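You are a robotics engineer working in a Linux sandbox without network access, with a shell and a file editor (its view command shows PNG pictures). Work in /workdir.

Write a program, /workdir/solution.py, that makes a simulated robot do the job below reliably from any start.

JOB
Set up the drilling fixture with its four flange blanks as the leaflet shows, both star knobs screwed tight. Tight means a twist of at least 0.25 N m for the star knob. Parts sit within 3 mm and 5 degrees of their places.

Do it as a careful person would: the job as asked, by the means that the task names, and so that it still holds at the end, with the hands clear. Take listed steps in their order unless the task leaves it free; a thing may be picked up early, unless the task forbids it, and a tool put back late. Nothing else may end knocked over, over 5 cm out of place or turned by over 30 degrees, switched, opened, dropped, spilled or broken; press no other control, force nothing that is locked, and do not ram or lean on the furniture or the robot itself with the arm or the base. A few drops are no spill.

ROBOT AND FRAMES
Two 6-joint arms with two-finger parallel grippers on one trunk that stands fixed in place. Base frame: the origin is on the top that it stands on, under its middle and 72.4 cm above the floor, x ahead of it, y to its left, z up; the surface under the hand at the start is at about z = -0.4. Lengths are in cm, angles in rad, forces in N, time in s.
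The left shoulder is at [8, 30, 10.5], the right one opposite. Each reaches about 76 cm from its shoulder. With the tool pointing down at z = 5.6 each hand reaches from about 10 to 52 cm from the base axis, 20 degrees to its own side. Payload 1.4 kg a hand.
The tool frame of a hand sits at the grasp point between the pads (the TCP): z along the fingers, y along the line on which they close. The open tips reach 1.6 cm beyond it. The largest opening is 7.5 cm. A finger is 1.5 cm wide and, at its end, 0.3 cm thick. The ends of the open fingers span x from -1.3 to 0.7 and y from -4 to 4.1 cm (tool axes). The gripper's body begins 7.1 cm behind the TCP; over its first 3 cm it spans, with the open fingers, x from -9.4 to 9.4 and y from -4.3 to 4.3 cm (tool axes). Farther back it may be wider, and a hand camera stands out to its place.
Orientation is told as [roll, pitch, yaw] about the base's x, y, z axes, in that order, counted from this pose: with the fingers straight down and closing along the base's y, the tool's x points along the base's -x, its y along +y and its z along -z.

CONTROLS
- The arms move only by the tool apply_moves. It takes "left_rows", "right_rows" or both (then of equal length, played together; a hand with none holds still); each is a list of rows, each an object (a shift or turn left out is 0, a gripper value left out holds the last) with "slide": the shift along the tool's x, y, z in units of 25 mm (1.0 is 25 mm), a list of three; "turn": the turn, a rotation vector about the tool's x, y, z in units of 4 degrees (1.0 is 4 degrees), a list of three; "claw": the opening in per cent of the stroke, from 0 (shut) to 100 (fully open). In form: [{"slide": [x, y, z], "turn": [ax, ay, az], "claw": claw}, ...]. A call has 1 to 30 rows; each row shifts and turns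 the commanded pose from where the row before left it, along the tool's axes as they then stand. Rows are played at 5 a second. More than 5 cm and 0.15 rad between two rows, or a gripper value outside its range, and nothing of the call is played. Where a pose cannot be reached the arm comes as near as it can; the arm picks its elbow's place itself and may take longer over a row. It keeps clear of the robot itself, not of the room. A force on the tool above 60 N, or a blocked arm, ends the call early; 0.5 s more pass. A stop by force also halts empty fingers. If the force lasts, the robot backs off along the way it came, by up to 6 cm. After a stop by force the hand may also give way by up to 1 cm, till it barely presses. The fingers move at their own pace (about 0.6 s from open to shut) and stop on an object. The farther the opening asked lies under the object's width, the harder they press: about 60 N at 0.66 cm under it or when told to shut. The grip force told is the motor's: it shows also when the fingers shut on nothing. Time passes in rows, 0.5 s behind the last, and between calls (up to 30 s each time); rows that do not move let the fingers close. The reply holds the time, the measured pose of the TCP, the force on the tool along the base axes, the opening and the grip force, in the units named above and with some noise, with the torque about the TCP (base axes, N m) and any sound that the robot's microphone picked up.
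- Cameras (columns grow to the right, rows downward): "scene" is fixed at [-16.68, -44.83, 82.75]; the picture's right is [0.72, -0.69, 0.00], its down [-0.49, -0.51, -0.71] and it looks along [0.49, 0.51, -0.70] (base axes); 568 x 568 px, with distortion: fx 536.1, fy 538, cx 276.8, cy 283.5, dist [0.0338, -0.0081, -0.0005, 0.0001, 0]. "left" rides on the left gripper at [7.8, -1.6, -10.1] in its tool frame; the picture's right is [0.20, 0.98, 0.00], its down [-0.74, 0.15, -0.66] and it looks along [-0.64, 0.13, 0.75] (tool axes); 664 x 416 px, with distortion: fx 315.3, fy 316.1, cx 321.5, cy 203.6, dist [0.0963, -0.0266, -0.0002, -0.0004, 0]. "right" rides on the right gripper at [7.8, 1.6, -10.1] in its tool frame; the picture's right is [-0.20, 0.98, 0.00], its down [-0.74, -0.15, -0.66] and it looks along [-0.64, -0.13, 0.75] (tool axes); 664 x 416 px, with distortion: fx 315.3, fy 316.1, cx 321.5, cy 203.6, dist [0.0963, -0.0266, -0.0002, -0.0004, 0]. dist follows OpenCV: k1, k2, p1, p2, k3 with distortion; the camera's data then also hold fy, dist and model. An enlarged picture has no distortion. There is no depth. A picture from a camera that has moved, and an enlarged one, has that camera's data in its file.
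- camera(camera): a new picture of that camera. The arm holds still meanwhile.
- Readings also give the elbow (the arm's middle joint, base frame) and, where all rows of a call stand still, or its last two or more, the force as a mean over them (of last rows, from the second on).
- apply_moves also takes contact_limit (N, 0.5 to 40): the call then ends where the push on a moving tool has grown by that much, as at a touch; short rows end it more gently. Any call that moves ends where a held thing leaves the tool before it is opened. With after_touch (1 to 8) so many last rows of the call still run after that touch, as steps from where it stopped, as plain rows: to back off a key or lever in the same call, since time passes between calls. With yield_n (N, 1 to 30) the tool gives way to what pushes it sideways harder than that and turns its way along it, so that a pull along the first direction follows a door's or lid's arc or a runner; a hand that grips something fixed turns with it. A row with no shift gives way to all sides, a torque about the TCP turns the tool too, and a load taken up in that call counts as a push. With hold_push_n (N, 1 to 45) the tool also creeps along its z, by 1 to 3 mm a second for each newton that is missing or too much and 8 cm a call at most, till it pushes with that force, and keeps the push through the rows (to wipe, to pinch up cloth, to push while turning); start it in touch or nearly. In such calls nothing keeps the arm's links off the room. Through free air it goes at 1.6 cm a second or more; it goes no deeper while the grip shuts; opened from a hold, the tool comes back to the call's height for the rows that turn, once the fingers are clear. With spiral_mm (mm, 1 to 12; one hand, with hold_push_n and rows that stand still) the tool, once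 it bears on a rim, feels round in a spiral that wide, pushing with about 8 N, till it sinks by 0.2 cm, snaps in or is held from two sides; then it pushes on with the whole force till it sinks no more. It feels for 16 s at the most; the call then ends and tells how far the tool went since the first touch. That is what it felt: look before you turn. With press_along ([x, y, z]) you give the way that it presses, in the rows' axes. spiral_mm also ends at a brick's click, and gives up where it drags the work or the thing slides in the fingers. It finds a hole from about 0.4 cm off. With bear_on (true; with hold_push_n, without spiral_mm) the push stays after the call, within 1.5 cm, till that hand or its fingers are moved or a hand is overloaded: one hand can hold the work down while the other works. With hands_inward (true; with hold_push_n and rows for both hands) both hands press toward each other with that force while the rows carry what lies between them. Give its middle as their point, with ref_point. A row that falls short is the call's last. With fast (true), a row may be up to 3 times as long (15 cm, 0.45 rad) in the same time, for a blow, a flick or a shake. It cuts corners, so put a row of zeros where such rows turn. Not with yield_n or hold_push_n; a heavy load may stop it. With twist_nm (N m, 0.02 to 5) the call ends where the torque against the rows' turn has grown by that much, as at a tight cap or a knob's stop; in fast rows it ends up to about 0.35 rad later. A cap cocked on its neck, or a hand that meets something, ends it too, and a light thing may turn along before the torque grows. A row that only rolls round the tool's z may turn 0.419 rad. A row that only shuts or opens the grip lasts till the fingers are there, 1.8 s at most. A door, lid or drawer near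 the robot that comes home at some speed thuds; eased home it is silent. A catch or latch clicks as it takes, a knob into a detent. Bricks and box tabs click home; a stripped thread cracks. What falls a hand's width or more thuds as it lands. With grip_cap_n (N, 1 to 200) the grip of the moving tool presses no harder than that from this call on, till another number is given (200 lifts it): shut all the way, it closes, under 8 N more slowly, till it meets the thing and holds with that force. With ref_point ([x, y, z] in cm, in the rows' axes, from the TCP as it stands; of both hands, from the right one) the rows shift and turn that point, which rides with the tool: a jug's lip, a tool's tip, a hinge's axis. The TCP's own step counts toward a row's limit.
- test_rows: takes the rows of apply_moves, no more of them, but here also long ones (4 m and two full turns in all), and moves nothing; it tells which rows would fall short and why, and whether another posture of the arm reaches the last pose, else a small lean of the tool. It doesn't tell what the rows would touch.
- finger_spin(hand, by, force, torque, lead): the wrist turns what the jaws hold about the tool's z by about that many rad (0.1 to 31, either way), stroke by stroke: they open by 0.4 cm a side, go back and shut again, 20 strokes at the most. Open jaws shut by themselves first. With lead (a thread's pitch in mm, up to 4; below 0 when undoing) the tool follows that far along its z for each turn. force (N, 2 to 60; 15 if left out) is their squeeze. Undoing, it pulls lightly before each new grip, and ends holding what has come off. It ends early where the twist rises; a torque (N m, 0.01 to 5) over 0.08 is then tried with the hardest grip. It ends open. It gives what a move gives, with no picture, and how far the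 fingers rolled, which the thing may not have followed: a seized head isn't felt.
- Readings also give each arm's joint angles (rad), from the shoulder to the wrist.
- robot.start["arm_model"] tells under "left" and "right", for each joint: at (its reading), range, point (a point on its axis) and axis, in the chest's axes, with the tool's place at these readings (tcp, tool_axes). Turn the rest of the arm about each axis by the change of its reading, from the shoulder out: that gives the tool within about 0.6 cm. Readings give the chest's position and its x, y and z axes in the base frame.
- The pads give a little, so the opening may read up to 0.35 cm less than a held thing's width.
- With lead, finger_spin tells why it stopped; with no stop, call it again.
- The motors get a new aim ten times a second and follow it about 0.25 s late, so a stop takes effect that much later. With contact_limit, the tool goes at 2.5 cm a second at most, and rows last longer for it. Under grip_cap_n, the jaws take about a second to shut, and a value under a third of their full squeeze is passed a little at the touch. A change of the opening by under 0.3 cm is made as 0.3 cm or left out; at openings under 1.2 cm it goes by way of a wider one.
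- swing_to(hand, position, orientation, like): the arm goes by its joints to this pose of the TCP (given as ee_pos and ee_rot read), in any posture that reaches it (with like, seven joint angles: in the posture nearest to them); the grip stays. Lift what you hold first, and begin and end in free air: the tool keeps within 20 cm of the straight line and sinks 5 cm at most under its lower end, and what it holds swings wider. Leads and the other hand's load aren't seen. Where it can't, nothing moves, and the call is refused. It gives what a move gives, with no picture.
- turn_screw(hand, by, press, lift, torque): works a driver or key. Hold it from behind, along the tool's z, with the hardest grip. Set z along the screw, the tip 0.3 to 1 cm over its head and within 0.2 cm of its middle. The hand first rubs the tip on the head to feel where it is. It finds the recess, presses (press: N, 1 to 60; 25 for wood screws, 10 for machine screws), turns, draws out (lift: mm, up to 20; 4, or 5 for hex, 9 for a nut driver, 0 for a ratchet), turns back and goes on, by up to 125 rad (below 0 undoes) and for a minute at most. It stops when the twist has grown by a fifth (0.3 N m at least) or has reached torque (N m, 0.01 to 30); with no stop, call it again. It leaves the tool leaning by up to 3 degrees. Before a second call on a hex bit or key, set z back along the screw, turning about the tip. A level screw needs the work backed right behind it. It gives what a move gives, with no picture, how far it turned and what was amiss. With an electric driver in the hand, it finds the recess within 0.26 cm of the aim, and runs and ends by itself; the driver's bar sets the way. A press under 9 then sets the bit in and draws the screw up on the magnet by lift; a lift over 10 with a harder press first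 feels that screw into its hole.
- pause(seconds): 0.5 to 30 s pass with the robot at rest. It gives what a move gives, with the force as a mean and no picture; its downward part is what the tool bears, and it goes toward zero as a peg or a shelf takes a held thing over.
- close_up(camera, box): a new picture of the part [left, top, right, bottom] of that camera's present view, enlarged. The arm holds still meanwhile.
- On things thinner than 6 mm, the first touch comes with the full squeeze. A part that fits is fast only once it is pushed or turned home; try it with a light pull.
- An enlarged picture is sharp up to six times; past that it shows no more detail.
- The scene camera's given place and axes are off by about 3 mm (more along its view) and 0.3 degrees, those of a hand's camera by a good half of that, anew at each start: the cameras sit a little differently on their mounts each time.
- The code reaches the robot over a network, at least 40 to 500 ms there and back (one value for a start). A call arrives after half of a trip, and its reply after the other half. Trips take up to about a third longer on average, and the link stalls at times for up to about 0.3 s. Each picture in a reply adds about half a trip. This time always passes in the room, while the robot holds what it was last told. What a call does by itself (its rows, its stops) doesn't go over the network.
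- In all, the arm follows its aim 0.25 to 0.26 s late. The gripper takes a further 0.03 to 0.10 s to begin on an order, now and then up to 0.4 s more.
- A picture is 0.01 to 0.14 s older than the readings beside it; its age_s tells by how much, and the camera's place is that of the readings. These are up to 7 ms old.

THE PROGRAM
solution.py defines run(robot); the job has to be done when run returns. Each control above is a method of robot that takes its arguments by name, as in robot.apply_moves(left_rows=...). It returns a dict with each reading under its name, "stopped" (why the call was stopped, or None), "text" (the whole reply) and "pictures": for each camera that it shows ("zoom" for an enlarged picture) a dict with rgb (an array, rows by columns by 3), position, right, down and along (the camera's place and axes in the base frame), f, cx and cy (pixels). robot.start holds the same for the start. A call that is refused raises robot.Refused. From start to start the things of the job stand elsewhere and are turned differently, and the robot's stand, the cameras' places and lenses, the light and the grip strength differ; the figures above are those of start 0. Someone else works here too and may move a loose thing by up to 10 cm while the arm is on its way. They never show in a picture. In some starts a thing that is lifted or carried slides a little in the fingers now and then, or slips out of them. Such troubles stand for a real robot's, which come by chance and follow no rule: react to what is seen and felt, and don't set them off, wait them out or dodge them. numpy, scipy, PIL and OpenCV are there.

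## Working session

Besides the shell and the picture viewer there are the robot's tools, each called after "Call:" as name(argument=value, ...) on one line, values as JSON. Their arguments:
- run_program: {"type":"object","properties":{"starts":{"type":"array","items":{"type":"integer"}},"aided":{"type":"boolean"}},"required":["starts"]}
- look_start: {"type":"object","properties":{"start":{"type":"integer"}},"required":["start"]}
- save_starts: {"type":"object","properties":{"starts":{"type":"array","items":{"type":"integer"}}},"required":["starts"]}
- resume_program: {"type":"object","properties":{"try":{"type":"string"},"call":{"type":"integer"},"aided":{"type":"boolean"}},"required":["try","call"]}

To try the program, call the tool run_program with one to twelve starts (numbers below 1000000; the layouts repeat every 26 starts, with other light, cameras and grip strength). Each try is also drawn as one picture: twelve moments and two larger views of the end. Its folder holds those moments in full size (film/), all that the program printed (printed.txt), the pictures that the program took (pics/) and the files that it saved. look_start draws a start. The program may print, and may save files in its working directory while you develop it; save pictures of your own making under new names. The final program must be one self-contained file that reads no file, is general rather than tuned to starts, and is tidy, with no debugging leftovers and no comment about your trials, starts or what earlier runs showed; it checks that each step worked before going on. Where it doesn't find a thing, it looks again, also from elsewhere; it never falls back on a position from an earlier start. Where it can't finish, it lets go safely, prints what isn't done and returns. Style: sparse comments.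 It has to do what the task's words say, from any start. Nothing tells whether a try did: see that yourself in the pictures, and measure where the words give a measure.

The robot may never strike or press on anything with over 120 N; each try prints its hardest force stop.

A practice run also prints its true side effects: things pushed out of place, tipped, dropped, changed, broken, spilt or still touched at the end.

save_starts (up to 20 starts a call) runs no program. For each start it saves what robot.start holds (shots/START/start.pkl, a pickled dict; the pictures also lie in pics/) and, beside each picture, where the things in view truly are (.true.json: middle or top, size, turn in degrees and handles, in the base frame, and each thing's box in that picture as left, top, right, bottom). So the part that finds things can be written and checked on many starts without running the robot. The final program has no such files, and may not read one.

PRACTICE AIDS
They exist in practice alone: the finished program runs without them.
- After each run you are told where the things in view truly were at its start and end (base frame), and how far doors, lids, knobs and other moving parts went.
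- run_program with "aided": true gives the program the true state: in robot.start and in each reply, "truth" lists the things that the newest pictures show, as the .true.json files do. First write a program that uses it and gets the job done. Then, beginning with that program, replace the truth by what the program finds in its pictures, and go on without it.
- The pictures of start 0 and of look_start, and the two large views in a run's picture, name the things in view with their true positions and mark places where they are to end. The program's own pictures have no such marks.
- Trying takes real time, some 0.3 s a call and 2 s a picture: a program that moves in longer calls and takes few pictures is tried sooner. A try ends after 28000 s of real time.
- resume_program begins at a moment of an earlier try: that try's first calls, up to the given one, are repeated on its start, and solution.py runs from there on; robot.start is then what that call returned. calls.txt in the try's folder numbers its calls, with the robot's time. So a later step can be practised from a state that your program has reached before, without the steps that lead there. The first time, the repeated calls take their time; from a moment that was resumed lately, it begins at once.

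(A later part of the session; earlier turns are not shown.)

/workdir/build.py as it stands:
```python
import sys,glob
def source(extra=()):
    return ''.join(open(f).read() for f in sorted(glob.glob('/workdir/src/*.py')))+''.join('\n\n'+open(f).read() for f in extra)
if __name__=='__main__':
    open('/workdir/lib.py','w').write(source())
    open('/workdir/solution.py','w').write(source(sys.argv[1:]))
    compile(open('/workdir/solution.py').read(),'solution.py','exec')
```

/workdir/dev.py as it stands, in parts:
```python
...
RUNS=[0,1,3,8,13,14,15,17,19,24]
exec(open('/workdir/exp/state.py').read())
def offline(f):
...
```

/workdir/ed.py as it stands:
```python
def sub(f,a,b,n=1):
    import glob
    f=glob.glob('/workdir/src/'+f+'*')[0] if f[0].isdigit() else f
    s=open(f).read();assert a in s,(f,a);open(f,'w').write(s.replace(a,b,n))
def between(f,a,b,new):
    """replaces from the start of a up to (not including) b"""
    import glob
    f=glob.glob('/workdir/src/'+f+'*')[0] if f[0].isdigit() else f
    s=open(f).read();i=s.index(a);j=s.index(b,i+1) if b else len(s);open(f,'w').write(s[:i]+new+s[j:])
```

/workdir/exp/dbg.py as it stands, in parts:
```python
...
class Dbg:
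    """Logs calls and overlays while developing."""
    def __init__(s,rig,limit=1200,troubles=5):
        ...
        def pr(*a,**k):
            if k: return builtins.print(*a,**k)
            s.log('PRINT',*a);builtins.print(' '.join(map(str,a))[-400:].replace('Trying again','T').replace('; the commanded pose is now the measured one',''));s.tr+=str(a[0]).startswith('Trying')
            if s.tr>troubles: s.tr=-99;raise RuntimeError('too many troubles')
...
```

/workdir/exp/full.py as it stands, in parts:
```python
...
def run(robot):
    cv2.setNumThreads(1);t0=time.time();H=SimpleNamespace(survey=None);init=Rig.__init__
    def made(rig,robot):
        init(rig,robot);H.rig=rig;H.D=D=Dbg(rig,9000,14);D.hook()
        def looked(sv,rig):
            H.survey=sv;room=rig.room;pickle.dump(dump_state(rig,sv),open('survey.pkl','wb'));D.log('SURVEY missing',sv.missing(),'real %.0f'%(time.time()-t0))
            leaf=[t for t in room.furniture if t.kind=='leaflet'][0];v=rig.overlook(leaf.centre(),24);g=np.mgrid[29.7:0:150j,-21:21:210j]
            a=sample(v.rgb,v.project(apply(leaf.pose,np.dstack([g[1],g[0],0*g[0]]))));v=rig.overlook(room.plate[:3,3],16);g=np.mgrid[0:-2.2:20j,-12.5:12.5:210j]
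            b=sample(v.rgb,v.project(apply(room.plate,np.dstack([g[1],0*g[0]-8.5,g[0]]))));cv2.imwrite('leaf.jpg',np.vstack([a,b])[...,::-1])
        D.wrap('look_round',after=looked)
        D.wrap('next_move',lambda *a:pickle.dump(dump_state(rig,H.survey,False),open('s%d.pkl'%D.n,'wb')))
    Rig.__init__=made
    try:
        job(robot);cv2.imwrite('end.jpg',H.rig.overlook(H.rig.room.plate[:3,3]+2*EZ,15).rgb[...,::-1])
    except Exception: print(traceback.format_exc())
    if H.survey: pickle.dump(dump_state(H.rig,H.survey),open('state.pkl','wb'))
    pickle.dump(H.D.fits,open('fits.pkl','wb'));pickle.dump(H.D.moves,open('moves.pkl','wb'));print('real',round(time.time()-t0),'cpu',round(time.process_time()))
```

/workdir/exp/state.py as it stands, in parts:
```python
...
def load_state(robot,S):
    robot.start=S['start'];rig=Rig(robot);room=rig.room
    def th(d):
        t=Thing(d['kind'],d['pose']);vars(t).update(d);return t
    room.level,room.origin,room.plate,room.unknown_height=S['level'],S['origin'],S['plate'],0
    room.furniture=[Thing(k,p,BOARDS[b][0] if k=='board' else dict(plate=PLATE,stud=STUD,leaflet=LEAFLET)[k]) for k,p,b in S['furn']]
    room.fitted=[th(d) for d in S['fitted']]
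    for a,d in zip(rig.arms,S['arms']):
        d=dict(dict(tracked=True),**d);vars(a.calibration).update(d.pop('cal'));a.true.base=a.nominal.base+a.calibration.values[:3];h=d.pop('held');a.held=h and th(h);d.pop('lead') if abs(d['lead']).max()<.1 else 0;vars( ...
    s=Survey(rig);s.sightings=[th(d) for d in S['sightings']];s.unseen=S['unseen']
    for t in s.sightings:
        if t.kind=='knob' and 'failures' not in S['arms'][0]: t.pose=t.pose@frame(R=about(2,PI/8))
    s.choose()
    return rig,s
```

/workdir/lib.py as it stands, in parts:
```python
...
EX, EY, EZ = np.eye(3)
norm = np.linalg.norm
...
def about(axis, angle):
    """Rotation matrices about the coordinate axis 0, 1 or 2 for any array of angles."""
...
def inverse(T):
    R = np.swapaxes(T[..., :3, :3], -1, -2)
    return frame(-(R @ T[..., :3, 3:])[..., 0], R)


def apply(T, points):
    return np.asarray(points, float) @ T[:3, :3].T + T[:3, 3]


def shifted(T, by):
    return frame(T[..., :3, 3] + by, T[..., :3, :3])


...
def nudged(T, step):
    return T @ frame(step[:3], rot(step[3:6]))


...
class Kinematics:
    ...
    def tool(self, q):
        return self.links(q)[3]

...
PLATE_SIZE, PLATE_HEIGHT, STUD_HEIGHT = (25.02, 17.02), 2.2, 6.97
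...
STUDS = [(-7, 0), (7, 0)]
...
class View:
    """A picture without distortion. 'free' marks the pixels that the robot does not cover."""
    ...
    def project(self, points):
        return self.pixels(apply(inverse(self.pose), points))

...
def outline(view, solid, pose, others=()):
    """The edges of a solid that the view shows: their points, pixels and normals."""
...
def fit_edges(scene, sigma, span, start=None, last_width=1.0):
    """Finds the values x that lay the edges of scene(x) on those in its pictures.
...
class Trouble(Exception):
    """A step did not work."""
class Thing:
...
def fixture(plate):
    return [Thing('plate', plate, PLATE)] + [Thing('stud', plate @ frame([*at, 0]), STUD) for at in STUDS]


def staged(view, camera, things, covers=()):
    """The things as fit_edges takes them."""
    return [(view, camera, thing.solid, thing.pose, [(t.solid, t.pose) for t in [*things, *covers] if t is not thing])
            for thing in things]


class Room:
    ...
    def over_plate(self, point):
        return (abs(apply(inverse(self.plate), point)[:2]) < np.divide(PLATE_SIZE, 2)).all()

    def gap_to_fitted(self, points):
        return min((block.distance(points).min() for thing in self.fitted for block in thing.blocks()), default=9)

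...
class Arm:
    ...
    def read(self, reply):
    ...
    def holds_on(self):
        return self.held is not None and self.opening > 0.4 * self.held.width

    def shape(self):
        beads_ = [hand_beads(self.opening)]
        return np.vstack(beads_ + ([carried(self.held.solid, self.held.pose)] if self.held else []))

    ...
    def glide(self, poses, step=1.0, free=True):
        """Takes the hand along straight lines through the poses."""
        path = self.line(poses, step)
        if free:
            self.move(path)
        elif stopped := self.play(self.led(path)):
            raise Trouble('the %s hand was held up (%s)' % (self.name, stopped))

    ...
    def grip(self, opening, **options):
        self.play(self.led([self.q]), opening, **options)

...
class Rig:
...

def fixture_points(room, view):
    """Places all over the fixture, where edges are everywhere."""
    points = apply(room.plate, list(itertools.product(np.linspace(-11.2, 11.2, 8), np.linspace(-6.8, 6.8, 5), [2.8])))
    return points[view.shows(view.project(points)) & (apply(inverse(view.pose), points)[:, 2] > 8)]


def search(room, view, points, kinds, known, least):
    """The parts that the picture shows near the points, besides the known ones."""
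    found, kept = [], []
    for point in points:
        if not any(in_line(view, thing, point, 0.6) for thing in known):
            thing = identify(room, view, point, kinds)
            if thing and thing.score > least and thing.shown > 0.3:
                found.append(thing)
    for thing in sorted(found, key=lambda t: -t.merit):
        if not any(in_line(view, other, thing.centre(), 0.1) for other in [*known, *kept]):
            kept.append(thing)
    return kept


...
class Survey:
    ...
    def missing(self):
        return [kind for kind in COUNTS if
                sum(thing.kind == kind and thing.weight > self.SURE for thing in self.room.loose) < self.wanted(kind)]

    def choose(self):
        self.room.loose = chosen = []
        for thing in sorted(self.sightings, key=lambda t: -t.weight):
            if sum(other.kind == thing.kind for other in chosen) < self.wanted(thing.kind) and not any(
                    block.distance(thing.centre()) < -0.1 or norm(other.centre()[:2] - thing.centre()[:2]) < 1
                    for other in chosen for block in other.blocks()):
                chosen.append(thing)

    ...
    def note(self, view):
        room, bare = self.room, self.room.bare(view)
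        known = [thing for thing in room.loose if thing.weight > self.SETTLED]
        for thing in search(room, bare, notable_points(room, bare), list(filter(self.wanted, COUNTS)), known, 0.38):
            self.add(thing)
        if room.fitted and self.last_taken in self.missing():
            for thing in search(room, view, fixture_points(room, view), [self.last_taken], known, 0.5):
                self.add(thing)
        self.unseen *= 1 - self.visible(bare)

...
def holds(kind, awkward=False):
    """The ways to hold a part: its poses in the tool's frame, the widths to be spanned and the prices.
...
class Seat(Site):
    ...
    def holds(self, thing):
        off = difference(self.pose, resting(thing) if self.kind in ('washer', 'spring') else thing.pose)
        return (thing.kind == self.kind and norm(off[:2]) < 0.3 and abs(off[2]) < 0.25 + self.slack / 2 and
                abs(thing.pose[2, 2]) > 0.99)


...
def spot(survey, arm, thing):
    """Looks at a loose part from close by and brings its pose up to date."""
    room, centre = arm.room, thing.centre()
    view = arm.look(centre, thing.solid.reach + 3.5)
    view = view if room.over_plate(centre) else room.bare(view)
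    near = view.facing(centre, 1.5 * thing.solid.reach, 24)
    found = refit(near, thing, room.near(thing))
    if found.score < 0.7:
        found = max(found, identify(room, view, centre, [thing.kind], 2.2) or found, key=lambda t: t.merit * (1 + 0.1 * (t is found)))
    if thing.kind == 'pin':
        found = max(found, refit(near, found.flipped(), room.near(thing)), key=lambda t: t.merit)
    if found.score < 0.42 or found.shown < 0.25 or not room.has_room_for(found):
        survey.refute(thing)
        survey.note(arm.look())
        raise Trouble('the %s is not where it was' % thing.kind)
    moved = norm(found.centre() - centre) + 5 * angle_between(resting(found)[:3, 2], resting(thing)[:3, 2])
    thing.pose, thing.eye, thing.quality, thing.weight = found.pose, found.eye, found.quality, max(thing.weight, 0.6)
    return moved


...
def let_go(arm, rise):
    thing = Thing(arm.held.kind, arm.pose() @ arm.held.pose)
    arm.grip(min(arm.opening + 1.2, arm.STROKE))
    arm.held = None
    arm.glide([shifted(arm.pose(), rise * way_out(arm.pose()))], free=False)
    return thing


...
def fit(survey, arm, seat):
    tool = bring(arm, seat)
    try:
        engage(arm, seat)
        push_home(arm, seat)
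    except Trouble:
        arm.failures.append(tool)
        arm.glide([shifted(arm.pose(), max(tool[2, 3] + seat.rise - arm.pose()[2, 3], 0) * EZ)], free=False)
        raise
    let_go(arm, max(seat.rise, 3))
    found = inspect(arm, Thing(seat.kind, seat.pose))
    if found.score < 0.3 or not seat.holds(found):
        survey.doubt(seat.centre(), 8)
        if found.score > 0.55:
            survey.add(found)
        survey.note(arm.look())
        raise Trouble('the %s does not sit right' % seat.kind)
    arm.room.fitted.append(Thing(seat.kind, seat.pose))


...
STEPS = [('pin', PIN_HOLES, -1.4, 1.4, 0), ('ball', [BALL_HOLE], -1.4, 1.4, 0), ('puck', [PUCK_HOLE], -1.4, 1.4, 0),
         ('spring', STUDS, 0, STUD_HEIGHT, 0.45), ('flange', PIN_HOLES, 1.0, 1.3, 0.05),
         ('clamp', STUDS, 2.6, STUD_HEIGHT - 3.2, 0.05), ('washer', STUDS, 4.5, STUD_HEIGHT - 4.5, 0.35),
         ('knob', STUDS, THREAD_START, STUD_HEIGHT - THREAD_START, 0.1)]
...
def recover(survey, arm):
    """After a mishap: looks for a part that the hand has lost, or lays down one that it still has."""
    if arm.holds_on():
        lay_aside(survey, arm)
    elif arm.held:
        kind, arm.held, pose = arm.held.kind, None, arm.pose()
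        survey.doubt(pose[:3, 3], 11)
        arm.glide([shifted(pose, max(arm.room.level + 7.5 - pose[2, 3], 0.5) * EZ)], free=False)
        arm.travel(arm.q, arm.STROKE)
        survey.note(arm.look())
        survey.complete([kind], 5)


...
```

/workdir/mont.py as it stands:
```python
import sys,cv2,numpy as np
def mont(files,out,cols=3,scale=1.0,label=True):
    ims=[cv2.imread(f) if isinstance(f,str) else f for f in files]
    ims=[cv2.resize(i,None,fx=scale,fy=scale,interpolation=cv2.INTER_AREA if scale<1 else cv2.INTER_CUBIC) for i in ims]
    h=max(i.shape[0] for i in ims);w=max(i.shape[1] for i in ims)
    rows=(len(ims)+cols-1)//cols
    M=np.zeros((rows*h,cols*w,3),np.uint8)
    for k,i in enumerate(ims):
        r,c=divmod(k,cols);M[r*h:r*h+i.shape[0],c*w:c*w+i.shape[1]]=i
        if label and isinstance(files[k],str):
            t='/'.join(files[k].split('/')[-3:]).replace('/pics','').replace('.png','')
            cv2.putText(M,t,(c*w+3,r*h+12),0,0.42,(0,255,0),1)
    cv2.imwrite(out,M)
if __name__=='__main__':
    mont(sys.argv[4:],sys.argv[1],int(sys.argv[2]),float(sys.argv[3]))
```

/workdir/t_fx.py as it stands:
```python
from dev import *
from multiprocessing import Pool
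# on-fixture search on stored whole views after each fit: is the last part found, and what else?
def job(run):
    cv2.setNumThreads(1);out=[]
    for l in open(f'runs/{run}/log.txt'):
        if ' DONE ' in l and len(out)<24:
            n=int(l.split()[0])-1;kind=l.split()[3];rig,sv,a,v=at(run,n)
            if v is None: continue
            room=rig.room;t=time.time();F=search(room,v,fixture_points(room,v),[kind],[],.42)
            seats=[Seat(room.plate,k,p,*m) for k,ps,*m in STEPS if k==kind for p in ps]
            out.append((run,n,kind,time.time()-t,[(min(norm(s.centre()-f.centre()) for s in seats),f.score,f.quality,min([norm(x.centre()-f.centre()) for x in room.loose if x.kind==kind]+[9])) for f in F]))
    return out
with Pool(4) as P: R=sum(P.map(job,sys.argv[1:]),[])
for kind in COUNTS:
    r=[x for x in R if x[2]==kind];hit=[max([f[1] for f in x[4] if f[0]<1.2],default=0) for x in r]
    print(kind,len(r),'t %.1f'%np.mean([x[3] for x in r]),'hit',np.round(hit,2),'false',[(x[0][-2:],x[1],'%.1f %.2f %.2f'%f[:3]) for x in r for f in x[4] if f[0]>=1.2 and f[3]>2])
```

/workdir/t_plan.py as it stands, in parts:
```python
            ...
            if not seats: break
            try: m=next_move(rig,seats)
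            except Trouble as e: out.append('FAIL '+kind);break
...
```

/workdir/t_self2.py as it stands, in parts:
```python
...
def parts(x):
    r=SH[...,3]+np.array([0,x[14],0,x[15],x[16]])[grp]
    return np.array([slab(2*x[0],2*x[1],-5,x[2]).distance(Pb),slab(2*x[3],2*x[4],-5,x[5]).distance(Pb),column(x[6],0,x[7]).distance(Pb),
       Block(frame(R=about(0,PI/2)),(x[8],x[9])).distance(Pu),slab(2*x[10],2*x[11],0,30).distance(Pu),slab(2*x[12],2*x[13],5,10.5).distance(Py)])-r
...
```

```bash
cd /workdir && python - <<'E'
from ed import *
between('70',"def fixture_points","def search","""def unexplained(room, view):
    \"\"\"A copy of the view without the edges of the fixture and its fitted parts.\"\"\"
    things = fixture(room.plate) + room.fitted
    scale = view.f / norm(room.plate[:3, 3] + 2 * EZ - view.pose[:3, 3])
    fit = fit_edges(lambda x: staged(view, nudged(view.pose, x), things), [0.2] * 3 + [0.008] * 3, 0.25 * scale,
                    last_width=max(0.07 * scale, 1))
    view = View(view.rgb, view.f, view.centre, view.pose, view.free.copy())
    back = view.pose @ inverse(nudged(view.pose, fit.x))
    for _, _, solid, pose, others in staged(view, view.pose, [Thing(t.kind, back @ t.pose, t.solid) for t in things]):
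        _, uv, across = outline(view, solid, pose, others)
        for middle, along in zip(uv, across[:, ::-1] * [1, -1] * solid.spacing * scale / 2):
            cv2.polylines(view.free, [np.int32(np.round([middle - along, middle + along]))], False, 0, int(0.22 * scale) + 1)
    return view


def fixture_points(room, view, kind):
    \"\"\"Places all over the fixture at which a part may have come to rest.\"\"\"
    columns, rows = (4, 2) if kind == 'clamp' else (8, 5)
    spots = list(itertools.product(*((np.arange(n) / n + 0.5 / n - 0.5) * side for n, side in zip((columns, rows), PLATE_SIZE))))
    points = []
    for column_ in apply(room.plate, [[(x, y, z) for z in (6, 4.3, 2.8, 0.8)] for x, y in spots + STUDS]):
        points += [point + 0.7 * EZ for point in column_[:-1] if room.gap_to_fitted(point) < 1][:1] + [column_[-1]]
    points = np.array(points)
    inside = (abs(view.project(points) / view.free.shape[::-1] - 0.5) < 0.5).all(1)
    return points[inside & (apply(inverse(view.pose), points)[:, 2] > 8)]


""")
sub('75',"search(room, view, fixture_points(room, view), [self.last_taken], known, 0.5):","search(room, unexplained(room, view), points, [self.last_taken], known, 0.45):")
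sub('75',"self.last_taken in self.missing():\n","self.last_taken in self.missing():\n            points = fixture_points(room, view, self.last_taken)\n")
sub('85',"view = view if room.over_plate(centre)","view = unexplained(room, view) if room.over_plate(centre)")
s=open('t_fx.py').read().replace("search(room,v,fixture_points(room,v),[kind],[],.42)","search(room,U:=unexplained(room,v),fixture_points(room,v,kind),[kind],[],.40);cv2.imwrite(f'/tmp/u_{run}_{kind}.png',U.rgb[...,::-1]*(.4+.6*(U.free[...,None]>0)))").replace("len(out)<24","len(out)<18")
open('t_fx.py','w').write(s)
E
python build.py; time python t_fx.py 027_start{1,3,6,12} 2>&1 | cut -c1-400; python mont.py /tmp/a.png 2 1 /tmp/u_027_start{1,6}_washer.png
```

```text
[ WARN:0@4.350] global loadsave.cpp:1063 imwrite_ Unsupported depth image for selected encoder is fallbacked to CV_8U.
[ WARN:0@5.716] global loadsave.cpp:1063 imwrite_ Unsupported depth image for selected encoder is fallbacked to CV_8U.
[ WARN:0@5.841] global loadsave.cpp:1063 imwrite_ Unsupported depth image for selected encoder is fallbacked to CV_8U.
[ WARN:0@7.084] global loadsave.cpp:1063 imwrite_ Unsupported depth image for selected encoder is fallbacked to CV_8U.
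pin 16 t 4.5 hit [0.65 0.58 0.69 0.72 0.75 0.69 0.75 0.64 0.76 0.74 0.78 0.75 0.64 0.57 0.6  0.74] false [('t1', 160, '3.4 0.48 0.08')]
ball 4 t 3.3 hit [0.56 0.   0.43 0.  ] false []
puck 4 t 2.6 hit [0.6  0.   0.   0.57] false [('t3', 340, '1.4 0.45 0.05'), ('t6', 236, '1.2 0.47 0.10')]
spring 8 t 2.6 hit [0.   0.   0.   0.78 0.72 0.75 0.69 0.  ] false [('t6', 273, '7.1 0.43 0.07'), ('12', 319, '6.5 0.41 0.09')]
flange 16 t 9.5 hit [0.6  0.66 0.58 0.68 0.69 0.61 0.89 0.64 0.66 0.62 0.57 0.64 0.69 0.62 0.64 0.6 ] false [('t1', 486, '1.3 0.47 0.04'), ('t3', 494, '1.3 0.55 0.14'), ('t3', 524, '2.6 0.44 0.04')]
clamp 8 t 11.8 hit [0.8  0.79 0.77 0.78 0.79 0.78 0.8  0.79] false []
washer 8 t 9.3 hit [0.56 0.41 0.57 0.   0.43 0.42 0.54 0.5 ] false [('t1', 587, '8.6 0.47 0.06'), ('t3', 617, '13.4 0.44 0.04'), ('12', 667, '8.1 0.42 0.07')]
knob 8 t 6.6 hit [0.79 0.78 0.78 0.81 0.7  0.82 0.66 0.76] false []
real	2m7.984s
user	4m3.744s
sys	0m0.699s
```

View /tmp/a.png

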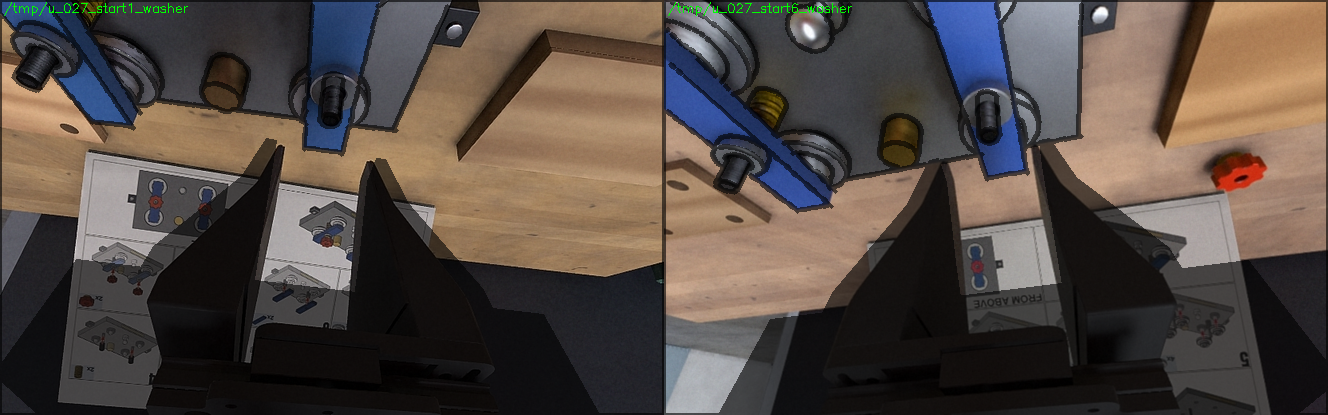

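```bash
cd /workdir && python - <<'E'
from ed import *
sub('60',"self.opening > 0.4 * self.held.width","self.opening > 0.7 * self.held.width")
sub('85',"arm.grip(min(arm.opening + 1.2, arm.STROKE))","arm.grip(min(arm.held.width + 1.2, arm.STROKE))")
sub('85',"""        arm.failures.append(tool)
        arm.glide([shifted(arm.pose(), max(tool[2, 3] + seat.rise - arm.pose()[2, 3], 0) * EZ)], free=False)
        raise
""","""        if arm.holds_on():
            arm.failures.append(tool)
            arm.glide([shifted(arm.pose(), max(tool[2, 3] + seat.rise - arm.pose()[2, 3], 0) * EZ)], free=False)
            raise
""")
sub('85',"if found.score < 0.3 or not seat.holds(found):","if found.score < least or not seat.holds(found):")
sub('85',"    let_go(arm, max(seat.rise, 3))\n","    least = 0.3 if arm.holds_on() else 0.55\n    let_go(arm, max(seat.rise, 3))\n")
sub('90',"""    elif arm.held:
        kind, arm.held, pose""","""    elif arm.held:
        kind, arm.held, pose""")
s=open('exp/full.py').read()
s=s.replace("    Rig.__init__=made\n","""    Rig.__init__=made;N=int(os.getcwd().split('start')[-1].split('_')[0]);rng=np.random.default_rng(N)
    if N in ONLY: STEPS[:]=[s for s in STEPS if s[0] in ONLY[N]]
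    drops=list(DROPS.get(N,[]));eng=engage
    def dropping(arm,seat):
        if seat.kind in drops:
            drops.remove(seat.kind);arm.glide([shifted(arm.pose(),2*EZ),shifted(arm.pose(),2*EZ+about(2,rng.uniform(0,7))[0]*rng.uniform(1,3.5))]);arm.grip(arm.opening+.8);arm.grip(0);raise Trouble('TEST DROP '+seat.kind)
        eng(arm,seat)
    globals()['engage']=dropping
""").replace("Dbg(rig,9000,14)","Dbg(rig,9000,24)")
open('exp/full.py','w').write(s)
open('exp/cfg.py','w').write("ONLY={13:['ball']}\nDROPS={0:['pin','puck','flange','washer'],18:['ball','spring','clamp','knob'],21:['pin','spring','flange','knob']}\n")
s=open('exp/dbg.py').read()
s=s.replace("builtins.print(' '.join(map(str,a))[-400:].replace('Trying again','T').replace('; the commanded pose is now the measured one',''));","str(a[0]).startswith('Trying') or builtins.print(' '.join(map(str,a))[-400:]);")
open('exp/dbg.py','w').write(s)
s=open('exp/state.py').read()
s=s.replace("    s.choose()\n","        vars(t).setdefault('surprises',0)\n    s.choose()\n");open('exp/state.py','w').write(s)
E
echo 'python build.py exp/state.py exp/dbg.py exp/cfg.py exp/full.py' > mk.sh; chmod +x mk.sh; ./mk.sh; sed -i 's/next_move(rig,/next_move(s,/' t_plan.py; cat t_plan.py | head -20; python -m pyflakes lib.py 2>/dev/null | head; python t_plan.py runs/027_start13/survey.pkl | cut -c1-600
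```

```text
from dev import *
# dry run of the planner over the whole job
for f in sys.argv[1:]:
    rig,s=offline(f);room=rig.room;out=[];t0=time.process_time()
    for kind,ats,*r in STEPS:
        seats=[globals().get('Thread' if kind=='knob' else '',Seat)(room.plate,kind,at,*r) for at in ats]
        for _ in range(len(seats)+5):
            if not seats: break
            try: m=next_move(s,seats)
            except Trouble as e: out.append('FAIL '+kind);break
            t=m.source.thing;m.arm.parked=False;m.arm.other.parked=True
            tl=lambda p:angle_between(p[:3,2],EZ)/DEG
            out.append('%s%s:%s%.0f'%(t.kind[:2],'T%.0f'%tl(t.pose) if tl(t.pose)>17 else '',m.arm.name[0],m.price))
            if m.target in seats: seats.remove(m.target);s.forget(t);room.fitted.append(Thing(kind,m.target.pose));s.choose()
            else: t.pose=m.target.pose;out[-1]+='>T%.0f'%tl(t.pose)
    print(f.split('/')[1],' '.join(out),'cpu %.0f'%(time.process_time()-t0))
027_start13 pi:l2 pi:l2 pi:l2 pi:r2 baT96:l125>T96 baT96:l22>T0 ba:l2 pu:l1 sp:l0 sp:l0 fl:l0 fl:l0 fl:r0 fl:r0 clT42:l26 clT40:l27>T0 cl:l0 wa:l2 wa:l3 kn:l0 kn:r0 cpu 81
```

Call:
run_program(starts=[13,39,0,18,21,4,7,10,20])

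```text
start 13: the program ran to its end; ended at 179 s after 79 calls; force stops 0; side effects: fx ball is still touched; picture: runs/028_start13/film.png
truly, at the start (base frame, cm): locating pin middle [34.9, 34.4, 1.5], turned -1.0 degrees; flange blank middle [6.5, -11.0, 0.8], turned 153.0 degrees; locating pin middle [40.7, 31.1, 1.5], turned 65.0 degrees; flange blank middle [0.6, 12.1, 0.8], turned 35.0 degrees; locating pin middle [32.3, 23.9, 1.5], turned 166.0 degrees; flange blank middle [18.9, 16.9, 0.8], turned 132.0 degrees; locating pin middle [39.1, -9.5, 1.5], turned -24.0 degrees; flange blank middle [13.5, 8.5, 0.8], turned -8.0 degrees; tooling ball middle [71.6, 21.0, 0.8], turned -114.0 degrees; brass setting puck middle [60.8, 35.0, 2.2], turned -95.0 degrees; lift spring middle [48.4, 5.4, 1.3], turned 76.0 degrees; bridge clamp middle [16.4, -18.8, 0.8], turned -133.0 degrees; thick washer middle [43.1, 44.3, 0.1], turned -155.0 degrees; lift spring middle [47.8, 38.9, 1.3], turned -159.0 degrees; bridge clamp middle [23.6, -7.8, 0.7], turned -24.0 degrees; thick washer middle [41.5, 23.9, 0.1], turned 26.0 degrees
truly, at the end (base frame, cm): locating pin middle [34.9, 34.4, 1.5], turned -1.0 degrees; flange blank middle [6.5, -11.0, 0.8], turned 153.0 degrees; locating pin middle [40.7, 31.1, 1.5], turned 65.0 degrees; flange blank middle [0.6, 12.1, 0.8], turned 35.0 degrees; locating pin middle [32.3, 23.9, 1.5], turned 166.0 degrees; flange blank middle [18.9, 16.9, 0.8], turned 132.0 degrees; locating pin middle [39.1, -9.5, 1.5], turned -24.0 degrees; flange blank middle [13.5, 8.5, 0.8], turned -8.0 degrees; tooling ball middle [72.2, 21.0, 2.3], turned -38.0 degrees; brass setting puck middle [60.8, 35.0, 2.2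], turned -95.0 degrees; lift spring middle [48.4, 5.4, 1.3], turned 76.0 degrees; bridge clamp middle [16.4, -18.8, 0.8], turned -133.0 degrees; thick washer middle [43.1, 44.3, 0.1], turned -155.0 degrees; lift spring middle [47.8, 38.9, 1.3], turned -159.0 degrees; bridge clamp middle [23.6, -7.8, 0.7], turned -24.0 degrees; thick washer middle [41.5, 23.9, 0.1], turned 26.0 degrees
r f in s.all if f.pose is arm.held.pose][0];L('  held %.2f %.2f'%(s.last.score,s.last.shown),'change',mm(np.r_[arm.held.pose[:3,3]-s.h0[:3,3],rotvec(arm.held.pose[:3,:3]@s.h0[:3,:3].T)]),'vs plan',(10*(arm.held.pose[:3,3]-s.move.hold[:3,3])).round(1),'open',arm.opening);sh(s.last,'held')
                          ~~~~~~~~~~~~~~~~~~~~~~~~~~~~~~~~~~~~~~~~~~~~~^^^
IndexError: list index out of range

real 310 cpu 50

start 39: the program ran to its end; ended at 240 s after 74 calls; force stops 0; side effects: fx locator0 is still touched; picture: runs/028_start39/film.png
truly, at the start (base frame, cm): locating pin middle [34.9, 34.4, 1.5], turned -1.0 degrees; flange blank middle [6.5, -11.0, 0.8], turned 153.0 degrees; locating pin middle [40.7, 31.1, 1.5], turned 65.0 degrees; flange blank middle [0.6, 12.1, 0.8], turned 35.0 degrees; locating pin middle [32.3, 23.9, 1.5], turned 166.0 degrees; flange blank middle [18.9, 16.9, 0.8], turned 132.0 degrees; locating pin middle [39.1, -9.5, 1.5], turned -24.0 degrees; flange blank middle [13.5, 8.5, 0.8], turned -8.0 degrees; tooling ball middle [70.3, 21.6, 0.8], turned -113.0 degrees; brass setting puck middle [60.8, 35.0, 2.2], turned -95.0 degrees; lift spring middle [48.4, 5.4, 1.3], turned 76.0 degrees; bridge clamp middle [16.4, -18.7, 0.8], turned -133.0 degrees; thick washer middle [43.1, 44.3, 0.1], turned -155.0 degrees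; lift spring middle [47.8, 38.9, 1.3], turned -159.0 degrees; bridge clamp middle [23.5, -7.9, 0.7], turned -24.0 degrees; thick washer middle [41.5, 23.9, 0.1], turned 26.0 degrees
truly, at the end (base frame, cm): locating pin middle [34.7, 34.3, 5.0], turned -1.0 degrees; flange blank middle [6.5, -11.0, 0.8], turned 153.0 degrees; locating pin middle [40.7, 31.1, 1.5], turned 65.0 degrees; flange blank middle [0.6, 12.1, 0.8], turned 35.0 degrees; locating pin middle [32.3, 23.9, 1.5], turned 166.0 degrees; flange blank middle [18.9, 16.9, 0.8], turned 132.0 degrees; locating pin middle [39.1, -9.5, 1.5], turned -24.0 degrees; flange blank middle [13.5, 8.5, 0.8], turned -8.0 degrees; tooling ball middle [70.3, 21.6, 0.8], turned -113.0 degrees; brass setting puck middle [60.8, 35.0, 2.2], turned -95.0 degrees; lift spring middle [48.4, 5.4, 1.3], turned 76.0 degrees; bridge clamp middle [16.4, -18.7, 0.8], turned -133.0 degrees; thick washer middle [43.1, 44.3, 0.1], turned -155.0 degrees; lift spring middle [47.8, 38.9, 1.3], turned -159.0 degrees; bridge clamp middle [23.5, -7.9, 0.7], turned -24.0 degrees; thick washer middle [41.5, 23.9, 0.1], turned 26.0 degrees
r f in s.all if f.pose is arm.held.pose][0];L('  held %.2f %.2f'%(s.last.score,s.last.shown),'change',mm(np.r_[arm.held.pose[:3,3]-s.h0[:3,3],rotvec(arm.held.pose[:3,:3]@s.h0[:3,:3].T)]),'vs plan',(10*(arm.held.pose[:3,3]-s.move.hold[:3,3])).round(1),'open',arm.opening);sh(s.last,'held')
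                          ~~~~~~~~~~~~~~~~~~~~~~~~~~~~~~~~~~~~~~~~~~~~~^^^
IndexError: list index out of range

real 436 cpu 130

start 0: the program ran to its end; ended at 134 s after 51 calls; force stops 0; side effects: fx locator1 is still touched; picture: runs/028_start0/film.png
truly, at the start (base frame, cm): locating pin middle [50.4, 10.5, 1.4], turned 160.0 degrees; flange blank middle [11.5, -0.6, 0.7], turned 161.0 degrees; locating pin middle [30.3, 31.0, 1.4], turned -128.0 degrees; flange blank middle [28.1, -28.5, 0.7], turned 54.0 degrees; locating pin middle [36.5, 26.2, 1.4], turned -31.0 degrees; flange blank middle [14.0, 18.2, 0.7], turned 75.0 degrees; locating pin middle [14.1, 35.1, 1.4], turned 143.0 degrees; flange blank middle [25.5, -12.8, 0.7], turned -48.0 degrees; tooling ball middle [44.4, 55.7, 2.2], turned 151.0 degrees; brass setting puck middle [46.8, -4.1, 1.5], turned -139.0 degrees; lift spring middle [43.8, 25.1, 1.1], turned -43.0 degrees; bridge clamp middle [45.1, -29.0, 0.5], turned 86.0 degrees; thick washer middle [57.3, 35.8, 0.0], turned -159.0 degrees; lift spring middle [27.1, 38.0, 1.1], turned 179.0 degrees; bridge clamp middle [7.8, -10.9, 0.5], turned 112.0 degrees; thick washer middle [19.0, 24.2, 0.0], turned 125.0 degrees
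truly, at the end (base frame, cm): locating pin middle [50.4, 10.5, 1.4], turned 160.0 degrees; flange blank middle [11.5, -0.6, 0.7], turned 161.0 degrees; locating pin middle [30.1, 31.0, 5.1], turned -128.0 degrees; flange blank middle [28.1, -28.5, 0.7], turned 54.0 degrees; locating pin middle [36.5, 26.2, 1.4], turned -31.0 degrees; flange blank middle [14.0, 18.2, 0.7], turned 75.0 degrees; locating pin middle [14.1, 35.1, 1.4], turned 143.0 degrees; flange blank middle [25.5, -12.8, 0.7], turned -48.0 degrees; tooling ball middle [44.4, 55.7, 2.2], turned 151.0 degrees; brass setting puck middle [46.8, -4.1, 1.5], turned -139.0 degrees; lift spring middle [43.8, 25.1, 1.1], turned -43.0 degrees; bridge clamp middle [45.1, -29.0, 0.5], turned 86.0 degrees; thick washer middle [57.3, 35.8, 0.0], turned -159.0 degrees; lift spring middle [27.1, 38.0, 1.1], turned 179.0 degrees; bridge clamp middle [7.8, -10.9, 0.5], turned 112.0 degrees; thick washer middle [19.0, 24.2, 0.0], turned 125.0 degrees
r f in s.all if f.pose is arm.held.pose][0];L('  held %.2f %.2f'%(s.last.score,s.last.shown),'change',mm(np.r_[arm.held.pose[:3,3]-s.h0[:3,3],rotvec(arm.held.pose[:3,:3]@s.h0[:3,:3].T)]),'vs plan',(10*(arm.held.pose[:3,3]-s.move.hold[:3,3])).round(1),'open',arm.opening);sh(s.last,'held')
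                          ~~~~~~~~~~~~~~~~~~~~~~~~~~~~~~~~~~~~~~~~~~~~~^^^
IndexError: list index out of range

real 240 cpu 38

start 18: the program ran to its end; ended at 216 s after 76 calls; force stops 0; side effects: fx locator2 is still touched; picture: runs/028_start18/film.png
truly, at the start (base frame, cm): locating pin middle [54.4, -4.4, 1.6], turned 52.0 degrees; flange blank middle [26.7, -38.1, 0.9], turned -66.0 degrees; locating pin middle [25.8, 26.9, 1.6], turned -23.0 degrees; flange blank middle [33.7, -62.9, 0.9], turned -14.0 degrees; locating pin middle [20.2, 10.5, 1.6], turned 144.0 degrees; flange blank middle [54.5, -23.7, 0.9], turned -21.0 degrees; locating pin middle [39.8, -5.2, 1.6], turned -95.0 degrees; flange blank middle [25.0, -53.5, 0.9], turned -86.0 degrees; tooling ball middle [33.8, -7.4, 2.4], turned 30.0 degrees; brass setting puck middle [27.8, -0.2, 1.7], turned 67.0 degrees; lift spring middle [24.2, -18.3, 1.3], turned 81.0 degrees; bridge clamp middle [64.8, -43.0, 0.7], turned -163.0 degrees; lift spring middle [6.3, 8.2, 1.3], turned -56.0 degrees; bridge clamp middle [51.2, -51.0, 1.3], turned -87.0 degrees; thick washer middle [54.5, 2.7, 0.2], turned -177.0 degrees; star knob middle [16.5, -7.7, 1.0], turned -132.0 degrees
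truly, at the end (base frame, cm): locating pin middle [54.4, -4.4, 1.6], turned 52.0 degrees; flange blank middle [26.7, -38.1, 0.9], turned -66.0 degrees; locating pin middle [25.8, 26.9, 1.6], turned -23.0 degrees; locating pin middle [20.3, 10.4, 5.2], turned 144.0 degrees; tooling ball middle [33.8, -7.4, 2.4], turned 30.0 degrees; brass setting puck middle [27.8, -0.2, 1.7], turned 67.0 degrees; lift spring middle [24.2, -18.3, 1.3], turned 81.0 degrees; bridge clamp middle [64.8, -43.0, 0.7], turned -163.0 degrees; thick washer middle [59.0, 17.5, 0.2], turned -64.0 degrees; lift spring middle [6.3, 8.2, 1.3], turned -56.0 degrees; thick washer middle [54.5, 2.7, 0.2], turned -177.0 degrees; star knob middle [16.5, -7.7, 1.0], turned -132.0 degrees; star knob middle [24.9, -12.2, 1.0], turned -126.0 degrees; locator stand middle [40.8, 9.1, 0.8], turned -83.0 degrees
r f in s.all if f.pose is arm.held.pose][0];L('  held %.2f %.2f'%(s.last.score,s.last.shown),'change',mm(np.r_[arm.held.pose[:3,3]-s.h0[:3,3],rotvec(arm.held.pose[:3,:3]@s.h0[:3,:3].T)]),'vs plan',(10*(arm.held.pose[:3,3]-s.move.hold[:3,3])).round(1),'open',arm.opening);sh(s.last,'held')
                          ~~~~~~~~~~~~~~~~~~~~~~~~~~~~~~~~~~~~~~~~~~~~~^^^
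IndexError: list index out of range

real 401 cpu 95

start 21: the program ran to its end; ended at 147 s after 51 calls; force stops 0; side effects: fx locator3 is still touched; picture: runs/028_start21/film.png
truly, at the start (base frame, cm): locating pin middle [21.6, 40.1, 1.7], turned 58.0 degrees; flange blank middle [47.6, -7.1, 1.0], turned -41.0 degrees; locating pin middle [66.0, 40.4, 1.7], turned -78.0 degrees; flange blank middle [31.9, -15.1, 1.0], turned -10.0 degrees; locating pin middle [41.4, 54.7, 1.7], turned -50.0 degrees; flange blank middle [18.2, 1.4, 1.0], turned 127.0 degrees; locating pin middle [31.3, 35.1, 1.7], turned -9.0 degrees; flange blank middle [17.9, -10.2, 1.0], turned -154.0 degrees; tooling ball middle [27.5, 27.0, 2.5], turned -41.0 degrees; brass setting puck middle [28.1, 12.4, 1.8], turned -108.0 degrees; lift spring middle [22.8, 16.8, 1.5], turned 89.0 degrees; bridge clamp middle [29.7, -25.6, 0.8], turned -46.0 degrees; thick washer middle [26.3, 3.3, 0.3], turned -141.0 degrees; lift spring middle [68.2, 45.0, 1.5], turned 73.0 degrees; bridge clamp middle [53.5, -30.1, 0.8], turned 17.0 degrees; thick washer middle [57.7, 51.3, 0.3], turned -136.0 degrees
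truly, at the end (base frame, cm): locating pin middle [21.6, 40.1, 1.7], turned 58.0 degrees; flange blank middle [47.6, -7.1, 1.0], turned -41.0 degrees; locating pin middle [66.0, 40.4, 1.7], turned -78.0 degrees; flange blank middle [31.9, -15.1, 1.0], turned -10.0 degrees; locating pin middle [41.4, 54.7, 1.7], turned -50.0 degrees; flange blank middle [18.2, 1.4, 1.0], turned 127.0 degrees; locating pin middle [31.1, 35.0, 5.2], turned -9.0 degrees; flange blank middle [17.9, -10.2, 1.0], turned -154.0 degrees; tooling ball middle [27.5, 27.0, 2.5], turned -41.0 degrees; brass setting puck middle [28.1, 12.4, 1.8], turned -108.0 degrees; lift spring middle [22.8, 16.8, 1.5], turned 89.0 degrees; bridge clamp middle [29.7, -25.6, 0.8], turned -46.0 degrees; thick washer middle [26.3, 3.3, 0.3], turned -141.0 degrees; lift spring middle [68.2, 45.0, 1.5], turned 73.0 degrees; bridge clamp middle [53.5, -30.1, 0.8], turned 17.0 degrees; thick washer middle [57.7, 51.3, 0.3], turned -136.0 degrees
r f in s.all if f.pose is arm.held.pose][0];L('  held %.2f %.2f'%(s.last.score,s.last.shown),'change',mm(np.r_[arm.held.pose[:3,3]-s.h0[:3,3],rotvec(arm.held.pose[:3,:3]@s.h0[:3,:3].T)]),'vs plan',(10*(arm.held.pose[:3,3]-s.move.hold[:3,3])).round(1),'open',arm.opening);sh(s.last,'held')
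                          ~~~~~~~~~~~~~~~~~~~~~~~~~~~~~~~~~~~~~~~~~~~~~^^^
IndexError: list index out of range

real 276 cpu 48

start 4: the program ran to its end; ended at 142 s after 54 calls; force stops 0; side effects: fx locator2 is still touched; picture: runs/028_start4/film.png
truly, at the start (base frame, cm): locating pin middle [50.6, 14.0, 1.2], turned 129.0 degrees; flange blank middle [49.6, -6.8, 0.5], turned 123.0 degrees; locating pin middle [29.5, 37.3, 1.2], turned -109.0 degrees; flange blank middle [23.6, -14.8, 0.5], turned 9.0 degrees; locating pin middle [24.9, 31.6, 1.2], turned 179.0 degrees; flange blank middle [17.1, -6.2, 0.5], turned -23.0 degrees; locating pin middle [18.4, 14.5, 1.2], turned -178.0 degrees; tooling ball middle [51.2, 23.9, 2.0], turned -177.0 degrees; brass setting puck middle [30.1, 22.8, 1.3], turned -96.0 degrees; lift spring middle [20.8, 43.3, 0.9], turned 134.0 degrees; bridge clamp middle [8.9, -2.9, 0.3], turned 77.0 degrees; thick washer middle [36.9, 48.7, -0.2], turned 163.0 degrees; lift spring middle [47.3, 5.5, 0.9], turned 33.0 degrees; bridge clamp middle [54.8, -20.9, 0.3], turned -24.0 degrees; thick washer middle [51.5, 28.7, -0.2], turned -79.0 degrees; star knob middle [30.9, 53.6, 0.6], turned -71.0 degrees
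truly, at the end (base frame, cm): locating pin middle [50.6, 14.0, 1.2], turned 129.0 degrees; flange blank middle [49.6, -6.8, 0.5], turned 123.0 degrees; locating pin middle [29.5, 37.3, 1.2], turned -109.0 degrees; flange blank middle [23.6, -14.8, 0.5], turned 9.0 degrees; locating pin middle [24.8, 31.6, 4.8], turned 179.0 degrees; flange blank middle [17.1, -6.2, 0.5], turned -23.0 degrees; locating pin middle [18.4, 14.5, 1.2], turned -178.0 degrees; flange blank middle [32.2, -26.2, 0.5], turned -135.0 degrees; tooling ball middle [51.2, 23.9, 2.0], turned -177.0 degrees; brass setting puck middle [30.1, 22.8, 1.3], turned -96.0 degrees; lift spring middle [20.8, 43.3, 0.9], turned 134.0 degrees; bridge clamp middle [8.9, -2.9, 0.3], turned 77.0 degrees; thick washer middle [36.9, 48.7, -0.2], turned 163.0 degrees; lift spring middle [47.3, 5.5, 0.9], turned 33.0 degrees; bridge clamp middle [54.8, -20.9, 0.3], turned -24.0 degrees; thick washer middle [51.5, 28.7, -0.2], turned -79.0 degrees
r f in s.all if f.pose is arm.held.pose][0];L('  held %.2f %.2f'%(s.last.score,s.last.shown),'change',mm(np.r_[arm.held.pose[:3,3]-s.h0[:3,3],rotvec(arm.held.pose[:3,:3]@s.h0[:3,:3].T)]),'vs plan',(10*(arm.held.pose[:3,3]-s.move.hold[:3,3])).round(1),'open',arm.opening);sh(s.last,'held')
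                          ~~~~~~~~~~~~~~~~~~~~~~~~~~~~~~~~~~~~~~~~~~~~~^^^
IndexError: list index out of range

real 259 cpu 44

start 7: the program ran to its end; ended at 128 s after 56 calls; force stops 0; side effects: fx locator1 is still touched; picture: runs/028_start7/film.png
truly, at the start (base frame, cm): locating pin middle [45.2, 4.0, 1.4], turned -176.0 degrees; flange blank middle [20.1, -14.2, 0.9], turned -112.0 degrees; locating pin middle [25.1, 16.3, 1.6], turned -9.0 degrees; flange blank middle [24.5, -37.0, 0.9], turned 116.0 degrees; locating pin middle [27.5, 5.3, 1.3], turned 152.0 degrees; flange blank middle [52.2, -19.8, 0.9], turned 11.0 degrees; locating pin middle [47.7, 0.8, 1.6], turned 61.0 degrees; flange blank middle [36.6, -40.5, 0.9], turned 176.0 degrees; tooling ball middle [9.6, 11.4, 2.4], turned -111.0 degrees; brass setting puck middle [44.6, 37.0, 1.7], turned 102.0 degrees; lift spring middle [11.5, 16.1, 1.3], turned 61.0 degrees; bridge clamp middle [27.7, -28.3, 0.7], turned -8.0 degrees; thick washer middle [30.5, 19.7, 0.2], turned -35.0 degrees; bridge clamp middle [31.0, -49.7, 0.7], turned -90.0 degrees; thick washer middle [54.0, -8.8, 0.2], turned 72.0 degrees; star knob middle [14.4, 0.0, 1.0], turned 162.0 degrees
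truly, at the end (base frame, cm): flange blank middle [20.1, -14.2, 0.9], turned -112.0 degrees; locating pin middle [25.1, 16.1, 5.1], turned -9.0 degrees; flange blank middle [24.5, -37.0, 0.9], turned 116.0 degrees; locating pin middle [27.5, 5.3, 1.3], turned 152.0 degrees; flange blank middle [52.2, -19.8, 0.9], turned 11.0 degrees; flange blank middle [36.6, -40.5, 0.9], turned 176.0 degrees; tooling ball middle [9.6, 11.4, 2.4], turned -111.0 degrees; brass setting puck middle [44.6, 37.0, 1.7], turned 102.0 degrees; lift spring middle [11.5, 16.1, 1.3], turned 61.0 degrees; thick washer middle [30.5, 19.7, 0.2], turned -35.0 degrees; lift spring middle [21.0, 26.4, 1.3], turned 143.0 degrees; bridge clamp middle [31.0, -49.7, 0.7], turned -90.0 degrees; thick washer middle [54.0, -8.8, 0.2], turned 72.0 degrees; star knob middle [14.4, 0.0, 1.0], turned 162.0 degrees; star knob middle [57.1, 24.9, 1.0], turned 147.0 degrees; locator stand middle [43.6, 16.3, 0.8], turned -84.0 degrees
r f in s.all if f.pose is arm.held.pose][0];L('  held %.2f %.2f'%(s.last.score,s.last.shown),'change',mm(np.r_[arm.held.pose[:3,3]-s.h0[:3,3],rotvec(arm.held.pose[:3,:3]@s.h0[:3,:3].T)]),'vs plan',(10*(arm.held.pose[:3,3]-s.move.hold[:3,3])).round(1),'open',arm.opening);sh(s.last,'held')
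                          ~~~~~~~~~~~~~~~~~~~~~~~~~~~~~~~~~~~~~~~~~~~~~^^^
IndexError: list index out of range

real 214 cpu 34

start 10: the program ran to its end; ended at 156 s after 63 calls; force stops 0; side effects: fx locator2 is still touched; picture: runs/028_start10/film.png
truly, at the start (base frame, cm): locating pin middle [45.1, 27.8, 1.1], turned 103.0 degrees; flange blank middle [30.0, -37.8, 0.3], turned 22.0 degrees; locating pin middle [22.6, -9.5, 0.8], turned -22.0 degrees; flange blank middle [12.6, -47.0, 0.3], turned -146.0 degrees; locating pin middle [31.7, 4.6, 1.1], turned 103.0 degrees; flange blank middle [16.9, -12.5, 0.3], turned 95.0 degrees; locating pin middle [47.9, -1.5, 1.1], turned 170.0 degrees; flange blank middle [24.2, -21.8, 0.3], turned 7.0 degrees; tooling ball middle [11.0, 0.2, 1.8], turned -65.0 degrees; brass setting puck middle [36.9, 32.5, 1.2], turned -22.0 degrees; lift spring middle [17.8, 9.7, 0.8], turned -154.0 degrees; bridge clamp middle [51.7, -49.1, 0.2], turned 157.0 degrees; thick washer middle [21.9, -2.8, -0.4], turned 5.0 degrees; lift spring middle [15.6, -3.0, 0.8], turned 19.0 degrees; bridge clamp middle [37.4, -31.9, 0.2], turned -81.0 degrees; thick washer middle [49.8, -14.0, -0.4], turned 95.0 degrees
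truly, at the end (base frame, cm): locating pin middle [45.1, 27.8, 1.1], turned 103.0 degrees; locating pin middle [22.6, -9.5, 0.8], turned -22.0 degrees; flange blank middle [12.6, -47.0, 0.3], turned -146.0 degrees; locating pin middle [31.6, 4.5, 4.3], turned 103.0 degrees; flange blank middle [16.9, -12.5, 0.3], turned 95.0 degrees; flange blank middle [24.2, -21.8, 0.3], turned 7.0 degrees; tooling ball middle [11.0, 0.2, 1.8], turned -65.0 degrees; brass setting puck middle [36.9, 32.5, 1.2], turned -22.0 degrees; lift spring middle [17.8, 9.7, 0.8], turned -154.0 degrees; bridge clamp middle [51.7, -49.1, 0.2], turned 157.0 degrees; thick washer middle [21.9, -2.8, -0.4], turned 5.0 degrees; lift spring middle [15.6, -3.0, 0.8], turned 19.0 degrees; star knob middle [13.1, 20.5, 0.4], turned -72.0 degrees; star knob middle [24.7, 10.3, 0.4], turned -141.0 degrees; locator stand middle [36.2, 16.9, 0.2], turned 102.0 degrees; drilling fixture leaflet middle [63.0, 3.8, 12.5], turned -82.0 degrees
r f in s.all if f.pose is arm.held.pose][0];L('  held %.2f %.2f'%(s.last.score,s.last.shown),'change',mm(np.r_[arm.held.pose[:3,3]-s.h0[:3,3],rotvec(arm.held.pose[:3,:3]@s.h0[:3,:3].T)]),'vs plan',(10*(arm.held.pose[:3,3]-s.move.hold[:3,3])).round(1),'open',arm.opening);sh(s.last,'held')
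                          ~~~~~~~~~~~~~~~~~~~~~~~~~~~~~~~~~~~~~~~~~~~~~^^^
IndexError: list index out of range

real 315 cpu 63

start 20: the program ran to its end; ended at 263 s after 92 calls; force stops 0; side effects: fx locator2 is still touched; picture: runs/028_start20/film.png
truly, at the start (base frame, cm): locating pin middle [39.3, 26.7, 1.7], turned -135.0 degrees; flange blank middle [51.9, -34.6, 1.0], turned 180.0 degrees; flange blank middle [24.2, -56.9, 1.0], turned 106.0 degrees; locating pin middle [27.6, 9.2, 1.7], turned -133.0 degrees; flange blank middle [28.6, -39.3, 1.0], turned 113.0 degrees; locating pin middle [10.1, 9.7, 1.7], turned -154.0 degrees; flange blank middle [53.0, -60.5, 1.0], turned -2.0 degrees; tooling ball middle [51.9, 7.2, 0.9], turned -82.0 degrees; brass setting puck middle [33.7, 25.9, 1.8], turned 158.0 degrees; lift spring middle [47.0, -20.3, 1.4], turned 3.0 degrees; bridge clamp middle [13.5, -48.7, 0.8], turned -64.0 degrees; lift spring middle [28.3, -4.5, 1.4], turned -176.0 degrees; bridge clamp middle [34.8, -51.0, 0.8], turned -85.0 degrees; thick washer middle [52.9, 14.1, 0.3], turned -104.0 degrees; star knob middle [14.2, -14.2, 1.1], turned 88.0 degrees; star knob middle [20.4, 11.4, 1.1], turned -70.0 degrees
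truly, at the end (base frame, cm): locating pin middle [39.3, 26.7, 1.7], turned -135.0 degrees; flange blank middle [51.9, -34.6, 1.0], turned 180.0 degrees; locating pin middle [61.2, 18.8, 1.7], turned 150.0 degrees; flange blank middle [24.2, -56.9, 1.0], turned 106.0 degrees; locating pin middle [27.6, 9.2, 5.4], turned -133.0 degrees; locating pin middle [10.1, 10.4, 1.7], turned -158.0 degrees; flange blank middle [53.0, -60.5, 1.0], turned -2.0 degrees; tooling ball middle [51.9, 7.2, 0.9], turned -82.0 degrees; brass setting puck middle [33.7, 25.9, 1.8], turned 158.0 degrees; lift spring middle [47.0, -20.3, 1.4], turned 3.0 degrees; bridge clamp middle [13.5, -48.7, 0.8], turned -64.0 degrees; lift spring middle [28.3, -4.5, 1.4], turned -176.0 degrees; bridge clamp middle [34.8, -51.0, 0.8], turned -85.0 degrees; thick washer middle [52.9, 14.1, 0.3], turned -104.0 degrees; star knob middle [14.2, -14.2, 1.1], turned 88.0 degrees; star knob middle [20.4, 11.4, 1.1], turned -70.0 degrees
r f in s.all if f.pose is arm.held.pose][0];L('  held %.2f %.2f'%(s.last.score,s.last.shown),'change',mm(np.r_[arm.held.pose[:3,3]-s.h0[:3,3],rotvec(arm.held.pose[:3,:3]@s.h0[:3,:3].T)]),'vs plan',(10*(arm.held.pose[:3,3]-s.move.hold[:3,3])).round(1),'open',arm.opening);sh(s.last,'held')
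                          ~~~~~~~~~~~~~~~~~~~~~~~~~~~~~~~~~~~~~~~~~~~~~^^^
IndexError: list index out of range

real 472 cpu 134
```

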